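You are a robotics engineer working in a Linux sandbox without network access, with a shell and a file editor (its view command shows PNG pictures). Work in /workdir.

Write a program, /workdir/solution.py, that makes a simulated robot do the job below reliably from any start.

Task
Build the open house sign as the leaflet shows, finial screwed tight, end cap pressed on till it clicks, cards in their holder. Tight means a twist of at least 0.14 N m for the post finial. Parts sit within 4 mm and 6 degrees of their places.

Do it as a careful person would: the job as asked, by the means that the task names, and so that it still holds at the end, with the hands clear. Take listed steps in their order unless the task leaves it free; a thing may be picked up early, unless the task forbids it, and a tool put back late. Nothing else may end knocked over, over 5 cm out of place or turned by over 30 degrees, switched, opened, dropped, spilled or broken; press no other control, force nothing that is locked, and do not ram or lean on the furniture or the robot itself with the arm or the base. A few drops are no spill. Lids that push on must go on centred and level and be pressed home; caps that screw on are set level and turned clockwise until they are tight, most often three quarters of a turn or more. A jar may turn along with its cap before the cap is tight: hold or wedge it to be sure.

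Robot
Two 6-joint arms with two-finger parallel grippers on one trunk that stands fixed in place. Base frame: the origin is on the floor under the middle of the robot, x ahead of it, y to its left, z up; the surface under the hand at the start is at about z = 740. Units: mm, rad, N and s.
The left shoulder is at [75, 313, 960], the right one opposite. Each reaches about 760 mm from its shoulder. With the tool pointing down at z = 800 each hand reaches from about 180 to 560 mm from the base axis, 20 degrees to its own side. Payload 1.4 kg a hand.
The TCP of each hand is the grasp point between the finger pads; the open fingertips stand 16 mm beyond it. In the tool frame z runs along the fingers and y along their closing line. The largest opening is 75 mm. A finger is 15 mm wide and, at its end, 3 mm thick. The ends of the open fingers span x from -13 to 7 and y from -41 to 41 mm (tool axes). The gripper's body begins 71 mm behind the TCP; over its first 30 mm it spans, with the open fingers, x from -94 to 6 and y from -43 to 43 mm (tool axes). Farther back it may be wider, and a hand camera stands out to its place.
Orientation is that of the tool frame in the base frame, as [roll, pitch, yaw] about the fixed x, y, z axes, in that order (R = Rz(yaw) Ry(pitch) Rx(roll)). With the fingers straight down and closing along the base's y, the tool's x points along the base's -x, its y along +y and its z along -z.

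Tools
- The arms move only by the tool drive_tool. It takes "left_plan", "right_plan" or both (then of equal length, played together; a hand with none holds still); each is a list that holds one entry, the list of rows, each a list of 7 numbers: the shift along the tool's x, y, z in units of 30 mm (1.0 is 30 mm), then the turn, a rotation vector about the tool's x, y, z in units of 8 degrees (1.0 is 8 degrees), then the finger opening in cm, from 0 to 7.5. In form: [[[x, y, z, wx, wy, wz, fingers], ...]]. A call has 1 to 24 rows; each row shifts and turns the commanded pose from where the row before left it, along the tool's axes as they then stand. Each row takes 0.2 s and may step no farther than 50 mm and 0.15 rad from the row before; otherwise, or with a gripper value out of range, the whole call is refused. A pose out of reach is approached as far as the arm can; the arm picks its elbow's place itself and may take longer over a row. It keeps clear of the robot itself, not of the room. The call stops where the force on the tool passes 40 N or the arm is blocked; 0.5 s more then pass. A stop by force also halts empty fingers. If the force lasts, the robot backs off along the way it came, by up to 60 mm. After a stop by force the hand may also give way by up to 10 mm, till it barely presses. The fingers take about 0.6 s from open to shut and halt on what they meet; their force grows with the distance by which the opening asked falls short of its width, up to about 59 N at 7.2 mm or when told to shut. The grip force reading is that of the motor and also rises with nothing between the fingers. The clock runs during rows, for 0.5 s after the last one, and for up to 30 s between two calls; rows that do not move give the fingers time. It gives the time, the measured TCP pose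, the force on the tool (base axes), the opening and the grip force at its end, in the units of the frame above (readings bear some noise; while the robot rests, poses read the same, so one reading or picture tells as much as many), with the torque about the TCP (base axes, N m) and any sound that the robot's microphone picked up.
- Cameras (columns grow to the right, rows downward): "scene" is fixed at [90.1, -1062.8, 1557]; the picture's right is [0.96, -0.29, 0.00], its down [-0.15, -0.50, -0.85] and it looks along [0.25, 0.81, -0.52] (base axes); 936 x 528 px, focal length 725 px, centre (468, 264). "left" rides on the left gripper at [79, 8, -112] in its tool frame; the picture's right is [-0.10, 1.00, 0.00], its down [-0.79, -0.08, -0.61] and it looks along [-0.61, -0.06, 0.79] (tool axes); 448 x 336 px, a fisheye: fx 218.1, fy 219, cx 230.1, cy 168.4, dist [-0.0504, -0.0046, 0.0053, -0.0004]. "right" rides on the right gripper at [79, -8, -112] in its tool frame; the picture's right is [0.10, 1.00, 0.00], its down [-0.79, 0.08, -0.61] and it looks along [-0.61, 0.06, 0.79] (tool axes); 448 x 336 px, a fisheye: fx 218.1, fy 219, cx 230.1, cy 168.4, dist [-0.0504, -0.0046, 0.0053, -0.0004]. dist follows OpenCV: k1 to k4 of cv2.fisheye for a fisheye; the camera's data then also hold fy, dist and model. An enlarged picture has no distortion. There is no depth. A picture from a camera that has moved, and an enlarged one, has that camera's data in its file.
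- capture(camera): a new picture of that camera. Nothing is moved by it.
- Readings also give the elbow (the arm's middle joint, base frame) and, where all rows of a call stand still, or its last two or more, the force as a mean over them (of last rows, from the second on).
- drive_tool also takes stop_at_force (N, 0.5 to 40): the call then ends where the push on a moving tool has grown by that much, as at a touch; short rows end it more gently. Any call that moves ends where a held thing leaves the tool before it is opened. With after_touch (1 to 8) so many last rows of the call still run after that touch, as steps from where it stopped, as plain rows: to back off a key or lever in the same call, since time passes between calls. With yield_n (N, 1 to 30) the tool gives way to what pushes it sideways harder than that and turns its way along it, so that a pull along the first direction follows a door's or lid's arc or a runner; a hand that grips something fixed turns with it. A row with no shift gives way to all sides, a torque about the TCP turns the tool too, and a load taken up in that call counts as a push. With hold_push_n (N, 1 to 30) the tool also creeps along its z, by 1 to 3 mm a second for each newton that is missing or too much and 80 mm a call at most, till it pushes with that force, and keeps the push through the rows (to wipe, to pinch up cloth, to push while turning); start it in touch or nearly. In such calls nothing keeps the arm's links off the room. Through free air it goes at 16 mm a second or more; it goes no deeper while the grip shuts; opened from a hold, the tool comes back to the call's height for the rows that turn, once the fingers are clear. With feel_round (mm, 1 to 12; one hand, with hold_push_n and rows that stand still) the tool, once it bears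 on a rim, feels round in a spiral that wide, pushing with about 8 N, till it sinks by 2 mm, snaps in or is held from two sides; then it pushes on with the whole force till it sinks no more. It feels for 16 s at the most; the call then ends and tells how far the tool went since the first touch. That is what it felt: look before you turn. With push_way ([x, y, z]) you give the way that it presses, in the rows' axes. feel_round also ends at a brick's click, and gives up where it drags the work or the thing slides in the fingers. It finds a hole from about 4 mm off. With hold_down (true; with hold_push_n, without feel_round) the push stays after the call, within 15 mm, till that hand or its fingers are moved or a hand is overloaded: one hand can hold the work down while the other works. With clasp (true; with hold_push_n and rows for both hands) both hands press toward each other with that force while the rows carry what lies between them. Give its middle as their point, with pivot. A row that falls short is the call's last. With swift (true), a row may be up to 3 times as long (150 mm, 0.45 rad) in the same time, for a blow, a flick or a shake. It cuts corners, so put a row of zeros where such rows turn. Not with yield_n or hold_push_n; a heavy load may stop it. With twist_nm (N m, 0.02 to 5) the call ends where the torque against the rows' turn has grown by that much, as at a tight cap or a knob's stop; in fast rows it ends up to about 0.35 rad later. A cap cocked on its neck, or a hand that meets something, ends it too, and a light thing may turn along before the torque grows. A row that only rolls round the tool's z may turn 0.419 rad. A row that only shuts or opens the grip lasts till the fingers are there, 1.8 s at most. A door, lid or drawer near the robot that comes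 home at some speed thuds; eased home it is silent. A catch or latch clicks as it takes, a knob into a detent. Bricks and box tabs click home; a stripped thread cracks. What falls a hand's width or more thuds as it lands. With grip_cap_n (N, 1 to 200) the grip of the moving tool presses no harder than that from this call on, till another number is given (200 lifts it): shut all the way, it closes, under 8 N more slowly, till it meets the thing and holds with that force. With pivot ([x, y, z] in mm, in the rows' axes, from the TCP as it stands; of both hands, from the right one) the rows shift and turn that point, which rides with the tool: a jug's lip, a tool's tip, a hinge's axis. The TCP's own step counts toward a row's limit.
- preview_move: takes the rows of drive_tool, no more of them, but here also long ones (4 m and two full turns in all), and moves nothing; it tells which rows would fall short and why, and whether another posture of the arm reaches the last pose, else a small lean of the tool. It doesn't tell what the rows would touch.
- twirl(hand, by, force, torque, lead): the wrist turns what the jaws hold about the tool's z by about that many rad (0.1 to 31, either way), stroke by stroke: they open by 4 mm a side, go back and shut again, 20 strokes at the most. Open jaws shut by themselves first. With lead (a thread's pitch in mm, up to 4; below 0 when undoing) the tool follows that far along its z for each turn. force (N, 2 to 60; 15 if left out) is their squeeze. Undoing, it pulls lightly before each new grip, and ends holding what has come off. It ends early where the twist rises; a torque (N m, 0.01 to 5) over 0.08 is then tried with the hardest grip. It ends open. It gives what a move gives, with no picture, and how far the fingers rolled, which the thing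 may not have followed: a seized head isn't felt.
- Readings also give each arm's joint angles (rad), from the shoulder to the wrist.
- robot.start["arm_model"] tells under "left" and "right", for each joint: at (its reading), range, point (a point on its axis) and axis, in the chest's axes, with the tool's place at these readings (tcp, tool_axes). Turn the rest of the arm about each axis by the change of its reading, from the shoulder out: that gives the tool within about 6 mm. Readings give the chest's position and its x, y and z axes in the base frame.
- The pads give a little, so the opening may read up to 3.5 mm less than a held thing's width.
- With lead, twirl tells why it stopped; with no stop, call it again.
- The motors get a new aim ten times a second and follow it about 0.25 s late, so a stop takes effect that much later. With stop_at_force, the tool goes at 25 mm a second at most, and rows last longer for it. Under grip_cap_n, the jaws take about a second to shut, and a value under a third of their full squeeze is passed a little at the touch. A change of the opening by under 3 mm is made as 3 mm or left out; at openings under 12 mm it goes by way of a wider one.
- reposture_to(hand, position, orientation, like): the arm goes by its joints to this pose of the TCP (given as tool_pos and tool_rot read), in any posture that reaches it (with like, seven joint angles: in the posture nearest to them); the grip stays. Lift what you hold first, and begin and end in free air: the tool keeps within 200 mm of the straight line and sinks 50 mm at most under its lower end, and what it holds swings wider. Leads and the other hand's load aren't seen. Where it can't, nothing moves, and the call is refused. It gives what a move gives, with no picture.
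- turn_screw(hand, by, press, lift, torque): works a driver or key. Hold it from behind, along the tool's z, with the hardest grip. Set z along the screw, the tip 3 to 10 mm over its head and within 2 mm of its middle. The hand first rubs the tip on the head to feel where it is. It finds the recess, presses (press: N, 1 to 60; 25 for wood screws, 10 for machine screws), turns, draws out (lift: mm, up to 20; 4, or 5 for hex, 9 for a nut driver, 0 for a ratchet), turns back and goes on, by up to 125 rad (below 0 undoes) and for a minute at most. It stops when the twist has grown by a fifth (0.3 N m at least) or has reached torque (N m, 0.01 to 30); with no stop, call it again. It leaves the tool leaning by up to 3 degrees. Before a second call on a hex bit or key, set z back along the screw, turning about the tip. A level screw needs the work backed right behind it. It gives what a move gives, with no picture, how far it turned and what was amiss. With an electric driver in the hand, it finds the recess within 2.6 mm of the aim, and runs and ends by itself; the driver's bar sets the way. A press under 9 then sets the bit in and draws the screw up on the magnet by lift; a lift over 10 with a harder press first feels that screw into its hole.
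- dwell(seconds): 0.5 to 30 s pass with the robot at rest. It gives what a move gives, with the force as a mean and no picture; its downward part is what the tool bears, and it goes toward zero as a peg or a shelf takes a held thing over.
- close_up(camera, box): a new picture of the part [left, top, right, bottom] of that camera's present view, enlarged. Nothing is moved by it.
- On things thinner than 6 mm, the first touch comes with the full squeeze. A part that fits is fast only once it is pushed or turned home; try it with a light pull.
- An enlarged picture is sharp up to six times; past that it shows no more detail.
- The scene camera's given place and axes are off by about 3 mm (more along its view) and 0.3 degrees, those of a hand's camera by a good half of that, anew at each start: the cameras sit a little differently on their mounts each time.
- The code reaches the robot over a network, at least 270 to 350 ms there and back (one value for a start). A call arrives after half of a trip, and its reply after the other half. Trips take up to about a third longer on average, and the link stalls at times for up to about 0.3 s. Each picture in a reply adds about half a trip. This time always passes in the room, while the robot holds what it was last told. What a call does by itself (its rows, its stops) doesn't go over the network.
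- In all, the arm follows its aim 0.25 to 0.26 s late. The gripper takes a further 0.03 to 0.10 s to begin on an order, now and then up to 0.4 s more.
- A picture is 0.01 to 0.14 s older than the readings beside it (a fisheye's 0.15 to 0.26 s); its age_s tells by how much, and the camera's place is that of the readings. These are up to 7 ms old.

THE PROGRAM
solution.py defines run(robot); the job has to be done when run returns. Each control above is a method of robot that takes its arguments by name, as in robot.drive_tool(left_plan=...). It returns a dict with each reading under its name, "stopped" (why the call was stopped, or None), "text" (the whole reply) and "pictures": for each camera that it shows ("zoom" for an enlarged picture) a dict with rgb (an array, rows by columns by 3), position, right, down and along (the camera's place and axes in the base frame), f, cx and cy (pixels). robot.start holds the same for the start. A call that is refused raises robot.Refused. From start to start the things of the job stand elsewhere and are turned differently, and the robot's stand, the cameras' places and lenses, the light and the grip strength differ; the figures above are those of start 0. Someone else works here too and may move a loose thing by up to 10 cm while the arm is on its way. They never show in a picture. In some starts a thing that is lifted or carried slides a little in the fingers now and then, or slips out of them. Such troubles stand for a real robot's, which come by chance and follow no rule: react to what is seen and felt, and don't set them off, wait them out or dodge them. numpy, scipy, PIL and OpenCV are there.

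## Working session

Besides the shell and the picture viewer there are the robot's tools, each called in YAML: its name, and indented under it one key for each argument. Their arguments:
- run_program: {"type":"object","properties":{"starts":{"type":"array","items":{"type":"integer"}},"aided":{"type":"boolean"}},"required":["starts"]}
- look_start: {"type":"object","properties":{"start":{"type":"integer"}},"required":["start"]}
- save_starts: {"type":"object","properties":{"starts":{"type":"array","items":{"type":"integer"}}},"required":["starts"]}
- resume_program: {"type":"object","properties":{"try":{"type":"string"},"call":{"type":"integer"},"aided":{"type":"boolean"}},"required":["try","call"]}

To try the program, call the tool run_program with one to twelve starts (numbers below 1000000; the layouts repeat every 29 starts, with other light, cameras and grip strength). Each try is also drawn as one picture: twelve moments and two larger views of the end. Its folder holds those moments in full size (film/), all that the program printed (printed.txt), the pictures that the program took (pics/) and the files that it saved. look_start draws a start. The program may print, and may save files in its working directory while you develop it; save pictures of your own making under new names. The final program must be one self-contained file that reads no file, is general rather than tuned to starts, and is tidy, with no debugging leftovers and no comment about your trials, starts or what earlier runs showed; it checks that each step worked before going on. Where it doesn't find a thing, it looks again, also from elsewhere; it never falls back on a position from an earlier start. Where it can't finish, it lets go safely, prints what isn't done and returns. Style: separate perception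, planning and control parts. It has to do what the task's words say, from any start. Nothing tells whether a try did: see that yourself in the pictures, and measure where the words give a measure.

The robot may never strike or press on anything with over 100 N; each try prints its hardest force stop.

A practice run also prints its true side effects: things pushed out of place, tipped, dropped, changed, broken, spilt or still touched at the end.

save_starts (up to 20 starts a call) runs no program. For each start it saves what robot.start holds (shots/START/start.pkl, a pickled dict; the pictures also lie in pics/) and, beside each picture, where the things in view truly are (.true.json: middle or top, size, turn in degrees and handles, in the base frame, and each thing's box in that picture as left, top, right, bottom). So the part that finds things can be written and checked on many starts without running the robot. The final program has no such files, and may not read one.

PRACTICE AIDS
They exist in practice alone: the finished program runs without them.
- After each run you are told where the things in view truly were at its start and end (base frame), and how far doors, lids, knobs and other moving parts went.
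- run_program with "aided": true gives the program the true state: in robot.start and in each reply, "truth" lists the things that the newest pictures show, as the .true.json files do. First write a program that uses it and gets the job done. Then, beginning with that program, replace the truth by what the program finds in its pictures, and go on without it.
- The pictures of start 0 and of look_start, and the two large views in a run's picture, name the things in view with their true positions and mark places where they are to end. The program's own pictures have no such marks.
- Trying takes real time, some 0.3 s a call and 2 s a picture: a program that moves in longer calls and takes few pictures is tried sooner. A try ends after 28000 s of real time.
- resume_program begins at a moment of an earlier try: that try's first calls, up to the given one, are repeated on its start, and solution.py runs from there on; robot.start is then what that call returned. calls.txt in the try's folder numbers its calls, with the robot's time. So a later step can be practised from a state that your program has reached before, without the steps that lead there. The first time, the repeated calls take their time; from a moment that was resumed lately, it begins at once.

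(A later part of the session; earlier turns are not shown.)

```bash
cd /workdir && cat src/70_job.py
```

```text
# ======================================================================================
# The job
# ======================================================================================

SOUGHT = ("base", "rack", "leaflet", "panel", "rider", "holder", "arm", "post", "cards", "finial", "cap", "peg")
ATTEMPTS, MOVES = 7, 8  # for one step, and for one attempt
SHIFTING = ("arm", "panel", "rider")  # the parts that a shake of the sign may move in their seats
NEIGHBOURS = (("post", "peg", "finial"), ("holder", "cards"), ("arm", "panel", "cap", "rider"))  # those seen at one look
THREAD, PITCH, MOST_TURNS = 6.0, 1.0, 16  # the finial's thread: its length, its pitch, and the turns allowed for it
TWIST = 0.2  # N m: well over the 0.14 asked for, and well under what turns the base


class Worker:
    """Fetches parts and brings them to their seats."""

    def __init__(self, robot):
        self.belief = RobotBelief(robot.start)
        self.eyes, self.hands = Eyes(robot, self.belief), Hands(robot, self.belief)
        self.reseats, self.tight, self.upset, self.last_goal = dict.fromkeys(STEPS, 0), False, False, None
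        self.base_home = None  # where the base belongs, while it is slid aside
        self.trail = {side: [] for side in SIDES}  # joint angles by which a hand gets back into free air

    # ---- how far the sign has got

    @property
    def built(self):
        return [name for name in ("base", *STEPS) if self.belief.hangs_on(name, "base")]

    def off_seat(self, name):
        """How far a part is short of its seat, how far beside its way in, and how far turned."""
        part = PARTS[name]
        at = inv(self.belief[part.host]) @ self.belief[name]
        shift = apply(at, part.shape.middle) - apply(part.seat, part.shape.middle)
        turn = swing(at[:3, 2], part.seat[:3, 2]) if part.round else rotvec((inv(part.seat) @ at @ part.turns)[:, :3, :3])
        return -shift @ part.way, norm(np.cross(shift, part.way)), np.min(norm(turn))

    def is_engaged(self, name):
        """Whether a part stands free and well on its way in."""
        if not {name, PARTS[name].host} <= {*self.belief.local} or self.belief.parent[name] in SIDES:
            return False
        short, aside, turn = self.off_seat(name)
        return abs(short) < min(0.7 * PARTS[name].travel, 45) and aside < 8 and turn < 12 * DEG

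    def sits(self, name):
        """Whether a part is in its seat; at first it has to be well within the 4 mm allowed."""
        if not self.is_engaged(name):
            return False
        if name in ("cap", "finial"):
            return name == "finial" or self.hands.clicked
        short, aside, _ = self.off_seat(name)
        if name != "panel":  # all others have a stop
            short = max(short, 0)
        return np.hypot(short, 0.7 * aside) < min(2.5 + 0.3 * self.reseats[name], 3.4)

    def is_done(self, name):
        return name in self.built and self.sits(name) and (name != "finial" or self.tight)

    # ---- getting about

    def obstacles(self, side):
        load = self.belief.load(side)
        return surroundings(self.belief.poses(), load and load[0]) + self.belief.bodies(OTHER[side])

    def go_if_free(self, side, goal):
        """Takes an arm to a posture. False, with nothing moved, if no free way is found."""
        belief, space = self.belief, Space(self.obstacles(side))
        arm, gap, load = belief.arms[side], max(belief.gap[side], self.hands.opening[side]), belief.load(side)
        if Space(belief.bodies(OTHER[side])).of_arm(arm, goal[None], gap, load)[0] < 0:
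            return False
        if path := find_path(arm, space, gap, load, belief.q[side], goal):
            self.trail[side] = np.vstack([joint_line(*leg, 40) for leg in zip([belief.q[side], *path], path)])
            self.hands.go(side, path, pace=0.8 if load else 1.0)
            self.trail[side] = path[-1:]
        return bool(path)

    def park(self, side):
        return np.abs(self.belief.q[side] - PARKED[side]).max() < 0.1 or self.go_if_free(side, PARKED[side])

    def retreat(self, side):
        trail, self.trail[side] = self.trail[side], []
        if len(trail):
            for q in trail[norm(trail - self.belief.q[side]).argmin()::-1][:3]:
                self.hands.reach(side, self.belief.arms[side].tool(q), step=6)

    def travel(self, side, goal):
        """Takes an arm to a posture; empty hands that bar the way are parked first."""
        self.last_goal = side, goal
        for idle in ((), (OTHER[side],), (side, OTHER[side])):
            for each in idle:
                if not self.belief.load(each):
                    self.park(each)
            if self.go_if_free(side, goal):
                return
        raise Trouble(f"the {side} arm finds no free way")

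    def make_room(self, side, tools):
        """Parks the other arm if it is near poses that this hand is to take."""
        q = self.belief.arms[side].solve(np.array(tools))[0]
        if Space(self.belief.bodies(OTHER[side])).of_arm(self.belief.arms[side], q, WIDEST).min() < AMPLE:
            self.travel(OTHER[side], PARKED[OTHER[side]])

    # ---- looking

    def allow_play(self, kept=0.6):
        for name in self.built[1:]:
            self.belief.fade(name, kept, PLAY[name])

    def check_sign(self, views, strict=True):
        """Corrects the belief by what views show of the sign. True if they show it."""
        self.allow_play(0.95)
        base = self.belief["base"]
        sighting = self.eyes.best_fit(views, self.built, [on_table(base, mm, mm / 3) for mm in (0.2, 5, 15)])
        sighting = self.eyes.recalibrated(sighting, views, self.built)
        if sighting.merit > Eyes.SEEN:
            self.belief.adopt(sighting.belief)
        elif strict and sighting.expected > 120 and sighting.found < 0.25:
            raise Trouble("the sign isn't where it was")
        return sighting.merit > Eyes.SEEN

    def survey(self, wanted, rounds=1):
        """Looks the table over from one pair of lookouts after another, till the wanted parts are found."""
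        unsure, missed = [name for name in SOUGHT if self.belief.parent.get(name) is None], {*wanted} & {*self.belief.slots}
        for k in range(6):
            waiting = [(side, LOOKOUTS[side][order[k % 3]]) for side, order in zip(SIDES, ((0, 1, 2), (1, 0, 2)))
                       if not self.belief.load(side)]
            for side, lookout in waiting * 2:
                self.hands.opening[side] = WIDEST
                if np.abs(self.belief.q[side] - lookout).max() > 0.1 and not self.go_if_free(side, lookout):
                    self.park(side)
            views = [self.eyes.overview(camera) for camera in ("scene", *SIDES)]
            known = "base" in self.belief.local
            if "base" in unsure and (known and self.check_sign(views, strict=False)
                                     or self.eyes.find("base", views if known or k > 1 else views[:1], surely=k < 3)):
                unsure.remove("base")
            if "base" not in unsure:
                for view in views[1:]:
                    self.check_sign([view], strict=False)
                if "bench" not in self.belief.local:
                    self.belief.put("bench", self.belief["base"], spread(0, 0))
                for name in set(self.belief.poses()) - {*unsure, *self.built, "bench", "leaflet"}:
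                    self.eyes.follow(views, [name], [spread(0, 0)])
                unsure = [name for name in unsure if not self.eyes.find(name, views, name in wanted, surely=name in missed and k < 2)]
            trace("UNSURE", k, unsure)
            if k >= rounds - 1 and not {"base", *wanted} & {*unsure}:
                break
        return unsure

    def check_lying(self, name, camera):
        """Corrects the pose of a loose part; if it is hidden from all cameras, it is taken to have stayed."""
        shape, at = PARTS[name].shape, self.belief[name]
        views = [self.eyes.whole(camera)] + self.eyes.close(camera, apply(at, shape.middle), min(shape.radius, 60) + 15)
        self.check_sign(views)
        doubts = [on_table(at, mm, degrees, tilt, shape.middle) for mm, degrees, tilt in ((0.5, 0.5, 0), (6, 8, 1), (13, 15, 1))]
        if (seen := self.eyes.follow(views, [name], doubts)) is None:
            seen = self.eyes.follow(self.eyes.close_ups(name, at), [name], doubts)
        if seen is False:
            raise Trouble(f"the {name} isn't where it should lie")
        self.check_marks(name, views)

    def check_marks(self, name, views):
        if self.eyes.is_misread(name, views):
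            raise Trouble(f"the {name} is another way round than it seemed")

    def has_lost(self, name, side):
        return self.belief.gap[side] < min(width for _, _, width, _ in PARTS[name].pinches) - 3.6

    def check_held(self, name, side, views):
        """Corrects the pose of a part in a hand, and makes sure that it is still about as it was taken."""
        if self.has_lost(name, side):
            raise Trouble(f"the {name} has slipped out of the hand")
        held, names = self.belief.local[name], [name, *self.built]
        sighting = self.eyes.near_pinch(name, held, views, [(0.5, 1), (3, 5), (8, 15)])
        if sighting.merit < Eyes.SEEN and sighting.expected > 40:
            slid = self.eyes.search_hand(name, views)
            trace("SEARCHED", name, sighting.merit, slid.merit, unscrew(slid.belief.local[name] @ inv(held)) / (1, 1, 1, DEG, DEG, DEG))
            if slid.merit > max(sighting.merit + 0.1, Eyes.SEEN) and slid.expected > sighting.expected / 3:
                sighting = slid
        if sighting.merit > 0.25:
            self.belief.adopt(sighting.belief)
        if 0 < sighting.merit < Eyes.RECOGNISED:
            together = fit(self.belief, views, names)
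            if (better := self.eyes.recalibrated(together, views, names)) is not together:
                self.belief.adopt(better.belief)
            elif sighting.merit <= 0.25 and sighting.expected > 80:
                raise Trouble(f"the {name} isn't seen in the hand as it was taken")
        if not is_same_place(name, self.belief.local[name], held, 10, 14):
            raise Trouble(f"the {name} has slid in the hand")
        self.check_marks(name, views)

    def look_at_held(self, name, side):
        shape = PARTS[name].shape
        middle = apply(self.belief[name], shape.middle)
        views = [self.eyes.whole(side), *self.eyes.close(side, self.belief[side][:3, 3], shape.radius + 20)]
        for camera in ("scene", OTHER[side]):
            if self.eyes.in_sight(camera, apply(self.belief[name], part_skin(name)), name) > 0.3:
                views += self.eyes.close(camera, middle, shape.radius + 20)
        self.check_sign(views)
        self.check_held(name, side, views)

    # ---- taking

    def close_on(self, name, side, grasp):
        width = grasp.widths[0]
        gap = self.hands.grip(side, 0, 200 if name != "cards" else 25 if width < 20 else 10)
        trace("gap", gap, width)
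        if not width - 4 < gap < width + 2.5:
            raise Trouble(f"the fingers shut to {gap:.0f} mm on the {name}")
        held = self.belief.relative(name, side)[0]
        pinch = apply(held, grasp.tools[0][:3, 3])
        held = shifted(turned(held, swing(held[:3, :3] @ grasp.tools[0][:3, 1], Y), pinch), -pinch[1] * Y)
        back = adjoint(inv(held))
        self.belief.put(name, held, back @ spread(1.5, (1.5, 2, 1.5)) @ back.T, side)

    def come_up(self, name, move, look):
        """Brings the open fingers round a part; look checks where the part is."""
        side = move.side
        self.belief.reframe(name, move.part)
        on_part = inv(self.belief[name]) @ move.part @ move.grasp.tools[0]

        def tool_at(depth):
            return self.belief[name] @ on_part @ pose(depth * Z)

        roomy = Space(self.obstacles(side)).of_hand(tool_at(-APPROACH)[None], 50)[0] > 8
        self.hands.opening[side] = max(move.gap, 50 * roomy)
        self.travel(side, self.hands.joints_for(side, tool_at(-APPROACH)))
        look()
        self.hands.opening[side] = move.gap
        if Space(surroundings(self.belief.poses(), name)).of_hand(tool_at(0)[None], move.gap)[0] < -4:
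            raise Trouble(f"the {name} has moved to where the hand has no room")
        glide = Glide(self.hands, side, side, tool_at)
        glide.home_in(10 - APPROACH, 2.5, tries=2)
        glide.steer_to(-16)
        glide.steer_to(-6)
        look()
        glide.home_in(0, 1.0, tries=3)

    def take(self, name, move):
        side, tool = move.side, move.part @ move.grasp.tools[0]
        self.make_room(side, [tool, tool @ pose(-APPROACH * Z)])
        self.come_up(name, move, functools.partial(self.check_lying, name, side))
        self.close_on(name, side, move.grasp)
        lifts = LIFT * np.outer((1, 2, 3), Z)
        free = Space(self.obstacles(side)).clearance(shifted(self.belief[name], lifts), part_skin(name)) > 0
        self.hands.reach(side, shifted(self.belief[side], lifts[free.argmax()]), step=6)
        self.trail[side] = []
        self.look_at_held(name, side)
        trace("held", unscrew(self.belief.local[name] @ move.grasp.tools[0]) / (1, 1, 1, DEG, DEG, DEG))

    def come_up_to_sign(self, name, move):
        def look():
            self.check_sign([self.eyes.whole(move.side), *self.eyes.close(move.side, self.belief[move.side][:3, 3], 80)])

        if not np.isfinite(move.cost):
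            raise Trouble(f"the {name} can't be held")
        self.come_up(name, move, look)

    def hold_post(self, move):
        self.come_up_to_sign("post", move)
        self.hands.grip(move.side, 0)

    def let_go(self, side):
        self.hands.grip(side, max(self.belief.gap[side] + OPEN_TO_LEAVE + 2, 16))
        self.hands.reach(side, self.belief[side] @ pose(-APPROACH * Z), step=8)
        self.trail[side] = []

    def hand_over(self, name, side, move):
        def look():
            middle, radius = apply(self.belief[name], PARTS[name].shape.middle), PARTS[name].shape.radius + 10
            self.check_held(name, side, [view for camera in SIDES for view in self.eyes.close(camera, middle, radius)]
                            + [self.eyes.whole(move.side)])

        tool = move.part @ inv(self.belief.local[name])
        self.make_room(side, [tool])
        self.travel(side, self.hands.joints_for(side, tool))
        self.come_up(name, replace(move, part=self.belief[name]), look)
        self.close_on(name, move.side, move.grasp)
        self.let_go(side)
        self.look_at_held(name, move.side)

    def set_down(self, name, side, move):
        def tool_at(depth):
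            return shifted(move.part, -depth * Z) @ inv(self.belief.local[name])

        self.make_room(side, [tool_at(-LIFT), tool_at(0)])
        self.travel(side, self.hands.joints_for(side, tool_at(-LIFT)))
        self.look_at_held(name, side)
        glide = Glide(self.hands, side, side, tool_at)
        for depth in (-16, -9, -4):
            glide.steer_to(depth)
< truncated lines 290-515 >
...TS[name].shape.radius for name in names), 60, 110))
            self.check_sign(views)
            slides = {name: np.abs(PARTS[name].way @ PARTS[name].seat[:3, :3]) * PARTS[name].travel / 12 for name in names}
            names = [name for name in names if not self.eyes.follow(views, [name], [PLAY[name], spread(4 + slides[name], 3)])]
            trace("SIGN", {name: f"{self.off_seat(name)[0]:.1f}/{self.off_seat(name)[1]:.1f}" for name in slides}, sign_truth())
            if not names:
                break
        for name in names[::-1]:
            if name not in self.belief.parent.values():
                self.belief.hang(name, None)
                raise Trouble(f"the {name} isn't seen on the sign")
        return views

    def review(self, *more):
        """Looks at the parts that may have shifted, and at more; at all of them if something was heard to fall."""
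        wanted, self.hands.thudded = STEPS if self.hands.thudded else SHIFTING + more, False
        for group in NEIGHBOURS:
            if names := [name for name in group if name in self.built and name in wanted]:
                self.inspect(names)

    def reseat(self, name):
        """Takes hold again of a part that is off its seat."""
        belief = self.belief
        self.reseats[name] += 1
        move = plan_regrasp(name, {side: arm for side, arm in belief.arms.items() if not belief.load(side)}, belief.poses())
        trace("MOVE", name, "reseat", move.side, move.cost, *np.divide(self.off_seat(name), (1, 1, DEG)))
        if np.isfinite(move.cost):
            tools = move.part @ move.grasp.tools @ pose(np.outer((0, -APPROACH), Z))
            self.make_room(move.side, tools)
            self.watch(move.side, tools[0, :3, 3] + 30 * circle(5), tools, Z)
        self.come_up_to_sign(name, move)
        self.close_on(name, move.side, move.grasp)
        belief.reframe(name, belief[PARTS[name].host] @ PARTS[name].seat)
        self.seat(name, Glide(self.hands, move.side, name, functools.partial(self.on_way_in, name), PARTS[name].noses[-1]))

    def press_on(self, name, glide, goal):
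        """Presses a part on till it clicks, while the other hand holds the post and pushes back."""
        belief, hands, side, other = self.belief, self.hands, glide.side, OTHER[glide.side]
        glide.relax()
        self.hold_post(plan_brace({other: belief.arms[other]}, belief.poses(), glide.point, glide.way))
        hands.grip(side, 0)
        at_ease = dict(hands.aim)
        bends = {side: glide.push(1), other: -hands.bends(other, belief[other][:3, 3]) @ glide.way}
        for force in (8, 16, *range(22, 70, 5)):
            hands.drive({hand: at_ease[hand] + np.linspace(force - 4, force, 4)[:, None] * bends[hand] for hand in SIDES})
            trace("cap", force, glide.depth, glide.miss(glide.depth), [hands.reply[f"{hand}_contact_force"] for hand in SIDES])
            if hands.clicked or max(norm(hands.reply[f"{hand}_contact_force"]) for hand in SIDES) > 34:
                break
        hands.relax(*SIDES)
        self.allow_play()
        self.look_at_joint(name, glide, pressing=True)
        self.let_go(other)
        if not hands.clicked:
            raise Trouble(f"the {name} doesn't click")

    def set_on(self, name, glide, goal):
        """Sets a part down on the start of its thread."""
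        self.push_home(name, glide, goal - THREAD)

    def tighten(self, name):
        """Turns a part clockwise, stroke by stroke, till it is down on its host and withstands the twist.

        It breaks off if something falls, or if the strokes shake the panel out of its place.
        """
        belief, hands, part = self.belief, self.hands, PARTS[name]
        move, stroke = plan_stroke(name, belief.arms, belief.poses())
        if not stroke:
            raise Trouble(f"no hand can turn the {name}")
        side, angles = move.side, np.linspace(0, stroke, int(stroke / (7 * DEG)) + 2)
        trace("stroke", side, move.cost, stroke / DEG, move.grasp.tools[0][2])
        turns = (inv(belief[part.host] @ part.seat) @ move.part)[:3, :3] @ axis_turns(2, -angles)

        def height():
            return (belief.local[name] - part.seat)[2, 3]

        def tools():
            return belief[part.host] @ part.seat @ pose(height() * Z, turns) @ move.grasp.tools[0]

        def track():
            """The joints for a stroke that keeps the post leaning as it does, so that it won't fall back when let go."""
            lean = belief["base"][:3, 0]
            give = belief.arms[side].compliance(hands.joints_for(side, tools()), belief[name][:3, 3]) @ lean
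            return hands.joints_for(side, shifted(tools(), np.linspace(0.4, 1, len(angles))[:, None] * (0.7 * lean + 0.6 * give)))

        def look():
            self.allow_play()
            belief.loosen(name, spread((0, 0, 0.5), 0))
            self.check_sign(self.views_of(belief[name][:3, 3], side) + self.eyes.close_ups("panel", belief["panel"], 1))
            trace("height", height(), [f"{self.off_seat(each)[0]:.1f}" for each in SHIFTING if each in self.built], sign_truth())

        self.park(OTHER[side])
        self.watch(side, belief[name][:3, 3] + 25 * circle(5), [*tools()[::4], *tools()[::4] @ pose(-APPROACH * Z)], Z)
        self.come_up(name, move, look)
        for order in (1, -1):  # an idle stroke shows how the arm errs along it
            hands.go(side, track()[::order])
            look()
        withstood, panel_sat, hands.thudded = 0, self.sits("panel"), False
        for count in range(1, int(MOST_TURNS * 2 * np.pi / stroke)):
            nearly_down = height() < 1.3 * PITCH
            squeeze, pace, twist = (19, 0.3, TWIST) if nearly_down else (14, 1, 3 * TWIST)
            hands.grip(side, 0, squeeze)
            q = track()
            stop = hands.drive({side: q[1:] + hands.lead(side, np.diff(q, axis=0))}, pace, twist_nm=twist)
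            reached = norm(q - belief.q[side]).argmin()
            withstood = withstood + 1 if nearly_down and "torque" in stop and angles[reached] < 35 * DEG else 0
            trace("turn", count, angles[reached] / DEG, withstood, stop[25:60])
            self.tight = withstood == 3
            if self.tight:
                return self.let_go(side)
            hands.grip(side, move.gap)
            hands.go(side, q[reached::-1])
            belief.local[name] = shifted(belief.local[name], -PITCH * angles[reached] / (2 * np.pi) * Z * (not nearly_down))
            if count % 3 == 0:
                look()
                if hands.thudded or panel_sat and not withstood and abs(self.off_seat("panel")[0]) > 3:
                    return self.let_go(side)
        raise Trouble(f"the {name} doesn't get tight")

    # ---- the course of the job

    def routes(self, name, slack=0.0):
        return Routes(name, self.belief.arms, self.belief.poses(), slack=slack)

    def grasp_in(self, side):
        return Grasps(inv(self.belief.load(side)[1])[None], np.array([self.belief.gap[side] + 1]), np.zeros(1))

    def make_move(self, name, routes_with):
        """Makes the next move along routes, if need be with narrower margins, and tells its kind."""
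        side = self.belief.parent[name]
        for each in SIDES:
            if each != side and self.belief.load(each):
                self.lay_down(each)
        for slack in (0.0, 2.0):
            routes = routes_with(slack)
            move = routes.next_move(side, self.grasp_in(side)) if side else routes.first_move()
            if np.isfinite(move.cost):
                break
        else:
            move = routes.any_set_down(side, self.grasp_in(side)) if side else routes.last_resort()
        trace("MOVE", name, move.kind, side or move.side, move.cost, slack or "", "staging" * isinstance(routes, Staging))
        if not np.isfinite(move.cost):
            raise Trouble(f"no way is found to bring the {name} to its place")
        if side:
            {"place": self.place, "hand over": self.hand_over, "set down": self.set_down}[move.kind](name, side, move)
        else:
            {"take": self.take, "shove": self.shove, "sidestep": self.sidestep}[move.kind](name, move)
        checkpoint(self, name + " " + move.kind)
        return move.kind

    def install(self, name):
        """Does one step of the leaflet."""
        for _ in range(MOVES):
            if not self.is_engaged(name) and name in self.belief.parent.values():
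                raise Trouble(f"the {name} is out of its seat, with other parts on it")
            if self.belief.parent[name] not in SIDES:
                self.belief.hang(name, PARTS[name].host if self.is_engaged(name) else None)
            if self.sits(name):
                break
            if self.is_engaged(name):
                self.reseat(name)
            else:
                self.make_move(name, functools.partial(self.routes, name))
        else:
            raise Trouble(f"the {name} doesn't get to its place")
        trace("PLACED", name, *np.divide(self.off_seat(name), (1, 1, DEG)))
        if name == "finial":
            self.tighten(name)
        if name not in ("arm", "panel", "holder"):
            self.review(*{"finial": ("peg", "finial"), "cards": STEPS}.get(name, ()))
        checkpoint(self, name + " installed")

    def stage(self, name, base):
        """Moves a part to a better spot if the sign would shut it in, or the base run into it on its way to a pose."""
        def later(slack):
            poses = self.belief.poses()
            return Routes(name, self.belief.arms, foreseen(poses, base, name), surroundings(poses, name), slack)

        def staging(slack):
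            return Staging(later(slack), self.belief.poses())

        for _ in range(MOVES):
            if not self.belief.parent[name] and name not in in_way_of_base(self.belief.poses(), base):
                cost = later(0).first_move().cost
                if cost < 18 or np.isfinite(cost) and cost < staging(0).first_move().cost + 4:
                    return
            if self.make_move(name, staging) == "set down":
                return

    def come_clear(self):
        """Gets both hands into free air, the empty one first."""
        for side in sorted(SIDES, key=lambda each: bool(self.belief.load(each))):
            load = self.belief.load(side)
            if load and self.has_lost(load[0], side):
                self.belief.forget(load[0])
            elif not load and self.belief.gap[side] > self.hands.opening[side] + 3:
                self.let_go(side)
            self.retreat(side)

    def attempt(self, action, name, *arguments):
        """Does something with a part, after a mishap first looking round. True if nothing has gone wrong."""
        try:
            if self.upset or not {"base", name} <= {*self.belief.local}:
                self.come_clear()
                if missing := {"base", name} & {*self.survey([name])}:
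                    raise Trouble(f"the {missing.pop()} isn't found")
            self.upset = False
            action(name, *arguments)
        except Trouble as trouble:
            trace("TROUBLE", trouble)
            trace("WHERE", *[f.name for f in traceback.extract_tb(trouble.__traceback__)][1:])
            checkpoint(self, "trouble")
            print(f"At the {name}: {trouble}.")
            self.upset = True
            if self.last_goal:
                self.belief.arms[self.last_goal[0]].shunned.append(self.last_goal[1])
        else:
            for arm in self.belief.arms.values():
                arm.shunned.clear()
        self.last_goal = None
        return not self.upset

    def complete(self, name):
        """Does a step, and puts right what comes undone of the earlier ones meanwhile. True if the step is done."""
        attempts = {**dict.fromkeys(STEPS[:STEPS.index(name)], 3), name: ATTEMPTS}
        while undone := [each for each, left in attempts.items() if left and not self.is_done(each)]:
            attempts[undone[0]] -= 1
            if not self.attempt(self.install, undone[0]):
                with contextlib.suppress(Trouble):
                    self.come_clear()
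                    self.review(undone[0])
                    holding = self.belief.parent.get(undone[0])
                    if holding in SIDES and PARTS[undone[0]].steady and attempts[undone[0]] % 2:
                        self.lay_down(holding)
        return self.is_done(name)

    def bring_near(self, name, goal):
        for _ in range(2):
            if not alike(goal, self.belief[name], 6, 1.8) and not is_handy(self.belief.arms, self.belief.poses()):
                self.slide_base(goal)

    def clear_the_way(self, base):
        for name in STEPS[2:]:
            if PARTS[name].steady and name in self.belief.local:
                any(self.attempt(self.stage, name, base) for _ in range(2))

    def begin(self):
        """Takes the hands out of the way and finds the parts."""
        with contextlib.suppress(Trouble):
            for side in SIDES:
                self.hands.renew_aim(side)
            for side in SIDES:
                self.park(side)
            self.survey(SOUGHT, 3)
        trace("SURVEYED", [n + off_truth(n, T)[3:] for n, T in self.belief.poses().items()])
        checkpoint(self, "surveyed")

    def build(self):
        """Goes through the leaflet's steps in their order, till one can't be done."""
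        if not any(self.attempt(lambda name: None, "base") for _ in range(3)):
            return
        base = plan_base(self.belief.arms, self.belief.poses())
        stays = alike(base, self.belief["base"], 0.1, 0.1)
        trace("BASE", difference(base, self.belief["base"])[[0, 1, 5]] / (1, 1, DEG))
        for name in STEPS:
            if name not in DEV.get("todo", STEPS) or self.is_done(name): continue
            if name in ("post", "peg"):
                self.clear_the_way(self.belief["base"] if stays else base)
            if name == "peg":
                any(self.attempt(self.bring_near, "base", base) for _ in range(2))
            done = self.complete(name)
            for _ in range(3):
                if self.base_home is not None:
                    self.attempt(self.slide_back, "base")
            if not (done and self.complete(name)):
                return

    def stand_down(self):
        """Lays down whatever is still held, and takes the hands away."""
        with contextlib.suppress(Trouble):
            self.come_clear()
        for side in sorted(SIDES, key=lambda each: bool(self.belief.load(each))):
            with contextlib.suppress(Trouble):
                if self.belief.load(side):
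                    self.lay_down(side)
            with contextlib.suppress(Trouble):
                self.travel(side, PARKED[side])


def run(robot):
    worker = Worker(robot)
    worker.begin()
    worker.build()
    worker.stand_down()
    undone = [name for name in STEPS if not worker.is_done(name)]
    print(f"Not done: {', '.join(undone)}." if undone else "The sign is built.")
```

```bash
cd /workdir && sed -n 288,517p src/70_job.py
```

```text
        for depth in (-16, -9, -4):
            glide.steer_to(depth)
        glide.press_to(1, 1.5)
        glide.relax()
        lying = shifted(move.part, (self.belief[name] - move.part)[:3, 3] * (1, 1, 0))
        self.belief.put(name, lying, on_table(lying, 2, 3, 0.5))
        self.let_go(side)
        self.check_lying(name, side)

    def lay_down(self, side):
        name = self.belief.load(side)[0]
        move = self.routes(name).any_set_down(side, self.grasp_in(side))
        if not np.isfinite(move.cost):
            raise Trouble(f"the {name} can't be laid down")
        self.set_down(name, side, move)

    def shove(self, name, move):
        side, way = move.side, unit(move.step)
        start = shifted(move.tool, -RUN_UP * way)
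        self.make_room(side, [start])
        self.travel(side, self.hands.joints_for(side, shifted(start, APPROACH * Z)))
        on_part = inv(self.belief[name]) @ start
        self.check_lying(name, side)
        self.hands.grip(side, 0)
        Glide(self.hands, side, side, lambda depth: shifted(self.belief[name] @ on_part, -depth * Z)).home_in(0, 2, tries=2)
        self.hands.reach(side, shifted(self.belief[name] @ on_part, RUN_UP * way + move.step), step=4)
        self.hands.reach(side, shifted(self.belief[side], APPROACH * Z - RUN_UP * way))
        self.belief.put(name, move.part, on_table(move.part, 6, 12, 0.5))
        self.survey([name])

    def slide_base(self, goal):
        """Draws the base to a goal by its post; each pull adds what is seen to be left undone by the arm's bending."""
        belief, hands = self.belief, self.hands
        move = plan_slide(belief.arms, belief.poses(), goal, self.built)
        if not np.isfinite(move.cost) or in_way_of_base(belief.poses(), goal, self.built):
            raise Trouble("the base can't be slid")
        side = move.side
        self.park(OTHER[side])
        self.hold_post(move)
        asked, hold = belief["base"], belief.relative(side, "base")[0]
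        for count in range(10):
            asked, before, hand = nudged(asked, (0.8 if count else 1) * difference(goal, belief["base"])), asked, belief[side]
            track = np.array([between(before, asked, k / 8) for k in range(1, 9)])
            hands.drive({side: hands.joints_for(side, track @ hold) + hands.droop[side]}, pace=0.12)
            belief.local["base"] = nudged(belief["base"], difference(belief[side] @ inv(hold), hand @ inv(hold)) * (1, 1, 0, 0, 0, 0.7))
            belief.loosen("base", on_table(belief["base"], 4, 3))
            self.allow_play()
            self.check_sign(self.eyes.close("scene", belief["base"][:3, 3], 150))
            trace("slide", difference(goal, belief["base"])[[0, 1, 5]] / (1, 1, DEG), difference(goal, belief[side] @ inv(hold)) / (1, 1, 1, DEG, DEG, DEG), hands.reply[f"{side}_contact_force"], hands.reply[f"{side}_torque"], belief.gap[side], off_truth("base", belief["base"]))
            if alike(goal, belief["base"], 4, 1):
                break
        hands.relax(side)
        self.let_go(side)
        belief.loosen("base", on_table(belief["base"], 2, 1))
        self.survey([])

    def sidestep(self, name, move):
        if self.base_home is None:
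            self.base_home = self.belief["base"]
        self.slide_base(move.part)

    def slide_back(self, name):
        self.slide_base(self.base_home)
        if not alike(self.base_home, self.belief[name], 15, 6):
            raise Trouble("the base isn't back in its place")
        self.base_home = None
        self.review()

    # ---- placing

    def watch(self, side, spots, tools, way):
        """Brings the other hand's camera to see spots from across this hand's line of sight."""
        belief, other, arm = self.belief, OTHER[side], self.belief.arms[side]
        if belief.load(other):
            return
        sweep = [body for q in arm.solve(np.array(tools))[0] for body in arm.bodies(q, belief.gap[side] + OPEN_TO_LEAVE)]
        own = unit(belief[f"{side} camera"][:3, 3] - spots.mean(0))
        blind = unit(own - way * (own @ way))
        options = viewpoints(belief, other, spots, self.obstacles(other), self.obstacles(other) + sweep,
                             lambda ways: -1.5 * (ways @ blind) ** 2 - (ways @ own) ** 2 + 2 * np.minimum(ways[:, 2], 0.55))
        self.hands.opening[other] = WIDEST
        any(self.go_if_free(other, q) for q in options[:4])

    def views_of(self, spot, side, radius=60):
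        views = [view for camera in (side, OTHER[side]) for view in (self.eyes.whole(camera), *self.eyes.close(camera, spot, radius))]
        if self.eyes.in_sight("scene", spot + 25 * circle(8)) > 0.4:
            views += self.eyes.close("scene", spot, radius + 20)
        return views

    def look_at_joint(self, name, glide, pressing=False):
        self.belief.loosen(glide.side, pressing * spread(1.5, 0.6))
        views = self.views_of(glide.point, glide.side)
        self.check_sign(views)
        self.check_held(name, glide.side, views)
        trace("seen", glide.depth, glide.miss(glide.depth), difference(self.belief[name], glide.pose_at(0) @ glide.askew)[3:] / DEG)

    def look_under_load(self, name, glide):
        """How deep a part is seen to be, and how far beside its way, while the arm bends under a push."""
        unbent = self.belief.local[glide.side]
        self.allow_play()
        self.look_at_joint(name, glide, pressing=True)
        self.allow_play()
        seen = glide.depth, glide.aside
        self.belief.local[glide.side] = unbent
        self.belief.loosen(glide.side, spread(0.5, 0.15))
        return seen

    def free_corners(self, name, glide):
        """The corners of a part's nose with which there is room to lead."""
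        if PARTS[name].corner is None:
            return []
        belief, side, options = self.belief, glide.side, glide.corners()
        tools = np.array([glide.leaning(corner) for corner in options]) @ inv(belief.local[name])
        costs = sweep_costs(belief.arms[side], Space(self.obstacles(side)), belief.gap[side],
                            [(glide.pose_at(depth) @ tools, 0) for depth in (-STANDOFF, 3)], slack=2.0)
        return list(itertools.compress(options, np.isfinite(costs)))

    def enter(self, name, glide, mouth):
        """Gets a part's nose into the mouth that lies at the given depth."""
        part, leads = PARTS[name], [] if mouth else self.free_corners(name, glide)
        enough, leads = mouth + part.bite, [*leads[:2], None, *leads[2:]]
        for attempt, corner in zip(range(8), itertools.cycle(leads)):
            if not mouth:
                glide.line_up(-STANDOFF, pose() if corner is None else glide.leaning(corner))
            glide.steer_to(mouth - 11)
            glide.steer_to(mouth - 8)
            self.look_at_joint(name, glide)
            glide.steer_to(mouth - 5)
            glide.home_in(mouth - 2.5, 0.6 if corner is None else 1.2)
            if corner is None:
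                glide.press_to(mouth + 3, 1)
            else:
                glide.edge_in(corner, min(10, part.travel + 2))
            if glide.depth < enough + 3:
                glide.asked = glide.depth - 2
                glide.press_to(min(glide.depth + 3, part.travel + 1), 2.5 + attempt / 5, 1 + attempt / 8)
            depth, aside = self.look_under_load(name, glide)
            if depth > enough and aside < 4.5:
                trace("ENTERED", name, attempt)
                return
            glide.back_to(mouth - STANDOFF)
        raise Trouble(f"the {name} doesn't go in")

    def push_home(self, name, glide, goal):
        """Pushes a part as deep as the goal; harder, and with a wiggle, only where it sticks.

        An aim far ahead of a stuck part cocks it, so each new push starts from a little behind it.
        """
        efforts, reached = [(2.5, 0), (3.5, 1), (4.5, 1.5), (5, 2), (6, 1.5), (6, 2.5), (7.5, 2)], glide.depth
        while efforts:
            before, reached = reached, glide.press_to(min(reached + 12, goal + 1), *efforts[0])
            if not glide.asked - 2 < reached < goal - 1:
                if (reached := self.look_under_load(name, glide)[0]) > goal - 1.2:
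                    return glide.relax()
                glide.asked = reached - 5
                efforts = efforts[int(reached < before + 3):]
        raise Trouble(f"the {name} doesn't go home")

    def slide_home(self, name, glide, goal):
        """Slides a part that has no stop to the goal, from either side."""
        if glide.depth < goal - 14:
            self.push_home(name, glide, goal - 9)
        for count in range(7):
            miss = goal - self.look_under_load(name, glide)[0]
            if abs(miss) < 0.7 + 0.1 * count:
                break
            glide.press_to(glide.asked + 0.8 * miss, 0, count // 4)
        glide.relax()

    def on_way_in(self, name, depth):
        part = PARTS[name]
        return self.belief[part.host] @ shifted(part.seat, (depth - part.travel) * part.way + part.lift * Z)

    def place(self, name, side, move):
        part, belief = PARTS[name], self.belief
        belief.reframe(name, belief[name] @ inv(move.part) @ belief[part.host] @ part.seat)
        way, goal = belief[part.host][:3, :3] @ part.way, part.travel - part.spare
        tools = [self.on_way_in(name, depth) @ inv(belief.local[name]) for depth in (-STANDOFF, goal / 2, goal)]
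        tools.append(tools[-1] @ pose(-APPROACH * Z))
        self.make_room(side, tools)
        self.travel(side, self.hands.joints_for(side, tools[0]))
        mouth = apply(belief[part.host] @ part.seat, part.noses[0]) - way * (part.travel + 4)
        self.watch(side, mouth + 12 * circle(5) @ rot(swing(Z, way)).T, tools, way)
        checkpoint(self, name + " lined up")
        glide = Glide(self.hands, side, name, functools.partial(self.on_way_in, name), part.noses[0])
        self.look_at_joint(name, glide)
        if not np.isfinite(self.routes(name).places(side, self.grasp_in(side), slack=3.5)[0].cost):
            raise Trouble(f"the {name} has turned too far in the hand")
        for glide.nose in np.array(part.noses, float):
            mouth = norm(glide.nose - part.noses[0])
            for station in (mouth / 2.5, mouth - STANDOFF) if mouth else ():
                self.push_home(name, glide, station)
            self.enter(name, glide, mouth)
        self.seat(name, glide, 0.73 * goal)

    def seat(self, name, glide, safe_depth=-np.inf):
        """Brings a part that has entered home, lets go of it and looks whether it stays.

        If it sticks, it is kept in the hand unless it is past the safe depth.
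        """
        def leave():
            trace("released at", *np.divide(self.off_seat(name), (1, 1, DEG)))
            snapped = name == "cap" and self.hands.clicked
            short = 0 if part.spare or snapped else part.travel - glide.depth
            self.belief.put(name, shifted(part.seat, -short * part.way), PLAY[name] if snapped else spread(2, 1), part.host)

        part, bring = PARTS[name], {"panel": self.slide_home, "cap": self.press_on, "finial": self.set_on}
        try:
            bring.get(name, self.push_home)(name, glide, part.travel - part.spare)
        except Trouble:
            if glide.depth > safe_depth:
                leave()
            raise
        leave()
        self.let_go(glide.side)
        self.check_marks(name, self.inspect([name], (None, glide.side, OTHER[glide.side])))

    def inspect(self, names, resting_hands=(*SIDES, "left")):
        """Looks for parts on the sign, from one viewpoint after another, and gives the last views.

        What isn't seen there has to be sought, unless it carries other parts.
        """
        self.allow_play()
        for side in resting_hands:
            middles = np.array([apply(self.belief[name], PARTS[name].shape.middle) for name in names])
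            if side:
                self.watch(side, (middles[:, None] + 20 * (circle(5) + Z)).reshape(-1, 3), [self.belief[side]], Z)
            views = self.views_of(middles.mean(0), "left", np.clip(max(PARTS[name].shape.radius for name in names), 60, 110))
            self.check_sign(views)
            slides = {name: np.abs(PARTS[name].way @ PARTS[name].seat[:3, :3]) * PARTS[name].travel / 12 for name in names}
```

```bash
cd /workdir && cat src/38_eyes.py
```

```text
# ======================================================================================
# Perception: taking pictures and following parts in them
# ======================================================================================

class Eyes:
    WELL_SEEN, RECOGNISED, SEEN = 0.55, 0.46, 0.36  # merits of a sighting

    def __init__(self, robot, belief):
        self.robot, self.belief = robot, belief
        self.lenses = {camera: Picture(robot.start["pictures"][camera]) for camera in (*SIDES, "scene")}
        self.tones = {camera: [lens.table_tone] for camera, lens in self.lenses.items()}

    def view_of(self, camera, picture):
        back = inv(self.belief[f"{camera} camera"])
        robot = [(shape, back @ frame) for side in SIDES for shape, frame in self.belief.bodies(side, side != camera)]
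        return View(picture, f"{camera} camera", robot)

    def overview(self, camera):
        """A whole picture that shows much of the table, from which the camera's colour cast is learnt."""
        picture = Picture(self.robot.capture(camera=camera)["pictures"][camera])
        self.tones[camera].append(picture.table_tone)
        return self.view_of(camera, picture)

    def whole(self, camera):
        data = self.robot.capture(camera=camera)["pictures"][camera]
        return self.view_of(camera, Picture(data, np.median(self.tones[camera], 0)))

    def close(self, camera, centre, radius):
        """A list with an enlarged view of a ball in the room; it is empty if the camera looks elsewhere."""
        lens, seen = self.lenses[camera], apply(inv(self.belief[f"{camera} camera"]), centre)
        if seen[2] < 20 or not lens.shows(lens.project(seen)):
            return []
        widest = (lens.size if lens.bulge is None else lens.size[[1, 1]]) / 2 - 0.01
        half = widest * np.clip(radius / norm(seen) * lens.focal[1] / widest[1], 1 / 6, 0.7)
        middle = np.clip(lens.project(seen), half + 0.005, lens.size - half - 0.005)
        data = self.robot.close_up(camera=camera, box=np.r_[middle - half, middle + half].tolist())["pictures"]["zoom"]
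        return [self.view_of(camera, Picture(data, np.median(self.tones[camera], 0)))]

    def in_sight(self, camera, spots, *left_out):
        """The share of spots that nothing hides from a camera."""
        view = self.view_of(camera, self.lenses[camera])
        seen = apply(inv(self.belief[view.camera]), spots)
        free = cast(view.things(self.belief, self.belief.poses(), *left_out), unit(seen))[0] > norm(seen)
        return np.mean(free & view.picture.shows(view.picture.project(seen)) & (seen[:, 2] > 0))

    def best_fit(self, views, names, doubts, belief=None):
        """Fits parts to views, allowing the first of them ever more of a move."""
        best = None
        for doubt in doubts:
            trial = (belief or self.belief).corrected()
            trial.loosen(names[0], doubt)
            sighting = fit(trial, views, names)
            if best is None or sighting.merit > best.merit + 0.04 + 6 / max(sighting.expected, 1):
                best = sighting
            if best.merit > self.WELL_SEEN or not best.merit:
                break
        trace_fit(self.belief, best, views, names)
        return best

    def recalibrated(self, sighting, views, names):
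        """A sighting, or a better one in which the flaws of an arm whose camera disagrees are found anew."""
        for side in SIDES:
            if sighting.found < 0.62 and sighting.expected > 150 and any(view.camera == f"{side} camera" for view in views):
                trial = sighting.belief.corrected()
                trial.doubt_arm(side, 0.6)
                other = fit(trial, views, names)
                likely = alike(other.belief[side], sighting.belief[side], 10, 6)
                if likely and other.expected > 150 and other.found > max(sighting.found + 0.04, 0.42):
                    trace("RECAL", side, sighting.expected, sighting.found, other.found, difference(other.belief[side], sighting.belief[side]) / (1, 1, 1, DEG, DEG, DEG))
                    sighting = other
        return sighting

    def follow(self, views, names, doubts):
        """Corrects the belief by a sighting of parts. False if they aren't where they were, None if they are hidden."""
        best = self.best_fit(views, names, doubts)
        if best.merit > self.SEEN:
            self.belief.adopt(best.belief)
        return bool(best.merit > self.SEEN) if best.merit else None

    def near_pinch(self, name, at, views, slips):
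        """The best sighting of a held part near a pose in the hand; slips are (mm, degrees) between the pads."""
        trial, back = self.belief.corrected(), adjoint(inv(at))
        trial.local[name] = at
        doubts = [spread((mm, min(mm / 3, 1), mm), np.minimum(degrees * np.array([0.3, 1, 0.3]), (3, 90, 3))) for mm, degrees in slips]
        return self.best_fit(views, [name], [back @ doubt @ back.T for doubt in doubts], trial)

    def search_hand(self, name, views):
        """The best sighting of a held part that may have slid and turned far between the pads."""
        trial, side, body, guesses = self.belief.corrected(), self.belief.parent[name], Space([(PARTS[name].shape, pose())]), []
        pads = corners((-8, -0.4 * trial.gap[side], -12), (4, 0.4 * trial.gap[side], 12))
        for x, z, degrees in itertools.product(range(-28, 29, 14), range(-28, 29, 14), range(-90, 91, 15)):
            at = trial.local[name] = shifted(turned(self.belief.local[name], degrees * DEG * Y, (0, 0, 0)), np.array([x, 0, z]))
            if body.clearance(inv(at)[None], pads)[0] < 4 and body.of_hand(inv(at)[None], trial.gap[side] + 6)[0] > -6:
                guesses.append((paint_share(trial, views, name) - np.hypot(x, z) / 200 - abs(degrees) / 400, at))
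        best = Sighting(trial)
        for _, at in sorted(guesses, key=lambda guess: -guess[0])[:24]:
            best = max(best, self.near_pinch(name, at, views, [(6, 7)]), key=lambda each: each.merit)
            if best.merit > self.RECOGNISED:
                break
        return best

    def close_ups(self, name, at, count=2):
        """Enlarged views of a part at a pose, from the cameras that see it best."""
        shape, skin = PARTS[name].shape, apply(at, part_skin(name))
        middle = apply(at, shape.middle)
        merits = {camera: self.in_sight(camera, skin, name) - norm(self.belief[f"{camera} camera"][:3, 3] - middle) / 5000
                  for camera in self.lenses}
        return [view for camera in sorted(merits, key=merits.get)[-count:] if merits[camera] > 0.1
                for view in self.close(camera, middle, shape.radius + 25)]

    def try_guess(self, name, guess, views, raised):
        """The best sighting of a part near a guessed pose, which may be the wrong way round."""
        def sighting_near(at, angle):
            trial, at = self.belief.corrected(), turned(at, angle * Z, apply(at, part.shape.middle))
            trial.put(name, at, on_table(at, 3 + part.shape.radius / 25, min(400 / part.shape.radius, 12), tilt, part.shape.middle))
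            for other, slot in RACK_SLOTS.items() if name == "rack" else ():
                if other not in self.belief.slots:
                    trial.put(other, slot, spread((1, 0.5, 0.2), (2, 0.2, 0.5)), name)
            return fit(trial, views, [name])

        part, on_axis = PARTS[name], abs(guess[2, 2]) > 0.99
        views = views if name == "leaflet" else self.close_ups(name, guess)
        count = 1 if on_axis and (part.symmetry > 1 or part.footing) else 8 if part.round else 2
        tilt = 14 if raised else 2 if part.footing or (part.round and not on_axis) else 0.02 if name == "base" else 0.2
        best = max((sighting_near(guess, 2 * np.pi * k / count) for k in range(count)), key=lambda each: each.merit)
        if count == 2 and 0.25 < best.merit < 0.68:
            best = max(best, sighting_near(best.belief[name], np.pi), key=lambda each: each.merit)
        if name in MARKS and best.merit > self.SEEN:
            best = self.right_way_round(name, best.belief, views)
        if part.host and best.merit:
            best.painted = paint_share(best.belief, views, name)
        trace_fit(best.belief, best, views, [name])
        return best

    def try_slot(self, name):
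        """The best sighting of a part in its slot of the rack, where it may also stick cocked."""
        trial, slot = self.belief.corrected(), RACK_SLOTS[name]
        views, best = self.close_ups(name, trial["rack"] @ slot), Sighting(trial)
        for degrees in (0, -7, 7, -14, 14):
            at = turned(slot, degrees * DEG * Y, apply(slot, np.sign(degrees) * PARTS[name].shape.high[0] * X))
            trial.put(name, at, spread((1.5, 0.5, 2), (3, 3, 0.7)) if degrees else spread((1, 0.5, 0.5), (2, 0.5, 0.5)), "rack")
            sighting = fit(fit(trial, views, ["rack", name]).belief, views, [name])
            sighting.painted = paint_share(sighting.belief, views, name)
            trace_fit(trial, sighting, views, [name])
            if sighting.merit > best.merit + 0.04:
                best = sighting
            if best.merit > self.WELL_SEEN:
                break
        return best

    def right_way_round(self, name, belief, views):
        """The best sighting among poses with the same outline.

        A part that is new hasn't been turned over, and one that hasn't fallen is likely to have the same side up.
        """
        options, at = [], belief[name]
        for twin in twins_of(name):
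            up = (at @ twin)[2, :3]
            if name in self.belief.slots or up @ at[2, :3] > 0.9:
                trial = belief.corrected()
                trial.put(name, at @ twin, on_table(at @ twin, 1.5, 0.7, 1, PARTS[name].shape.middle))
                sighting = fit(trial, views, [name])
                as_before = name in self.belief.local and up @ self.belief[name][2, :3] > 0.9
                bonus = 0.25 * mark_evidence(sighting.belief, views, name) + 0.03 * alike(twin, pose(), 1, 1) + 0.07 * as_before
                options.append((sighting.found + bonus, sighting))
        trace("twins", name, [f"{100 * each.found:.0f}{100 * (score - each.found):+.0f}" for score, each in options])
        return max(options, key=lambda option: option[0])[1]

    def is_misread(self, name, views):
        """Whether a part's marks show it to be another way round than believed; the belief is then put right."""
        belief = self.belief
        if not MARKS.get(name) or name in belief.parent.values():
            return False
        if max(mark_evidence(belief, views, name, twin) for twin in twins_of(name)) < mark_evidence(belief, views, name) + 0.5:
            return False
        better = self.right_way_round(name, belief, views).belief
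        if is_same_place(name, better[name], belief[name], 15, 20):
            return False
        better.hang(name, belief.parent[name] if belief.parent[name] in SIDES else None)
        belief.adopt(better)
        return True

    def guesses(self, name, scan, raised):
        """The poses at which a scan suggests that a part be tried."""
        belief, part = self.belief, PARTS[name]
        rests = part.rests if name in belief.slots else part.rests[:1]
        rated = sorted((guess for rest in rests for guess in scan.guesses(name, rest, raised, 4)), key=lambda guess: -guess[0])
        guesses = [at for merit, at in rated[:6] if merit > max(0.12, 0.6 * rated[0][0])]
        if raised:
            supports = Space([(PARTS[other].shape, belief[other]) for other in ("base", "rack") if other in belief.local])
            guesses = [at for at in guesses if supports.clearance(at[None], part_skin(name))[0] < 3]
            return guesses + (list(belief[part.host] @ cocked_poses(name)) if belief.hangs_on(part.host, "base") else [])
        return guesses

    def find(self, name, overviews, missed=False, surely=False):
        """Looks for a part where it last was, then wherever whole pictures suggest. True if it is found.

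        One that is missed may also lie on the base or the rack, lean against them, or be cocked in its seat.
        """
        belief, part = self.belief, PARTS[name]
        least, best = self.WELL_SEEN if surely else self.RECOGNISED if part.host else self.SEEN, Sighting(belief)
        if name in belief.local:
            best = self.best_fit(overviews + self.close_ups(name, belief[name]), [name], [on_table(belief[name], 1, 1)])
        if name in RACK_SLOTS and "rack" in belief.local and best.merit <= self.WELL_SEEN:
            best = max(best, self.try_slot(name), key=lambda each: each.merit)
        for raised in (0, 14) if missed and part.host and name in belief.slots else (0,):
            if best.merit > (self.WELL_SEEN if missed else least):
                break
            scan = Scan(belief, overviews, {other: at for other, at in belief.poses().items() if not belief.hangs_on(other, name)})
            for count, guess in enumerate(self.guesses(name, scan, raised), 1):
                best = max(best, self.try_guess(name, guess, overviews, raised), key=lambda each: each.merit)
                if best.merit > self.WELL_SEEN and (name not in belief.slots or count >= len(part.rests)):
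                    break
            trace("FIND", name, raised, best.merit, name in best.belief.local and off_truth(name, best.belief[name]))
        if best.merit > least:
            belief.adopt(best.belief)
            for other in RACK_SLOTS:
                if belief.hangs_on(other, "rack"):
                    belief.hang(other, None)
        return best.merit > least


def on_table(frame, mm, degrees, tilt=0.0, pivot=(0, 0, 0)):
    """The doubt of a pose that may slide on the table and turn about one of its points."""
    lever = adjoint(pose(pivot))
    return lever @ in_own_axes(frame, spread((mm, mm, tilt / 3), (tilt, tilt, degrees))) @ lever.T
```

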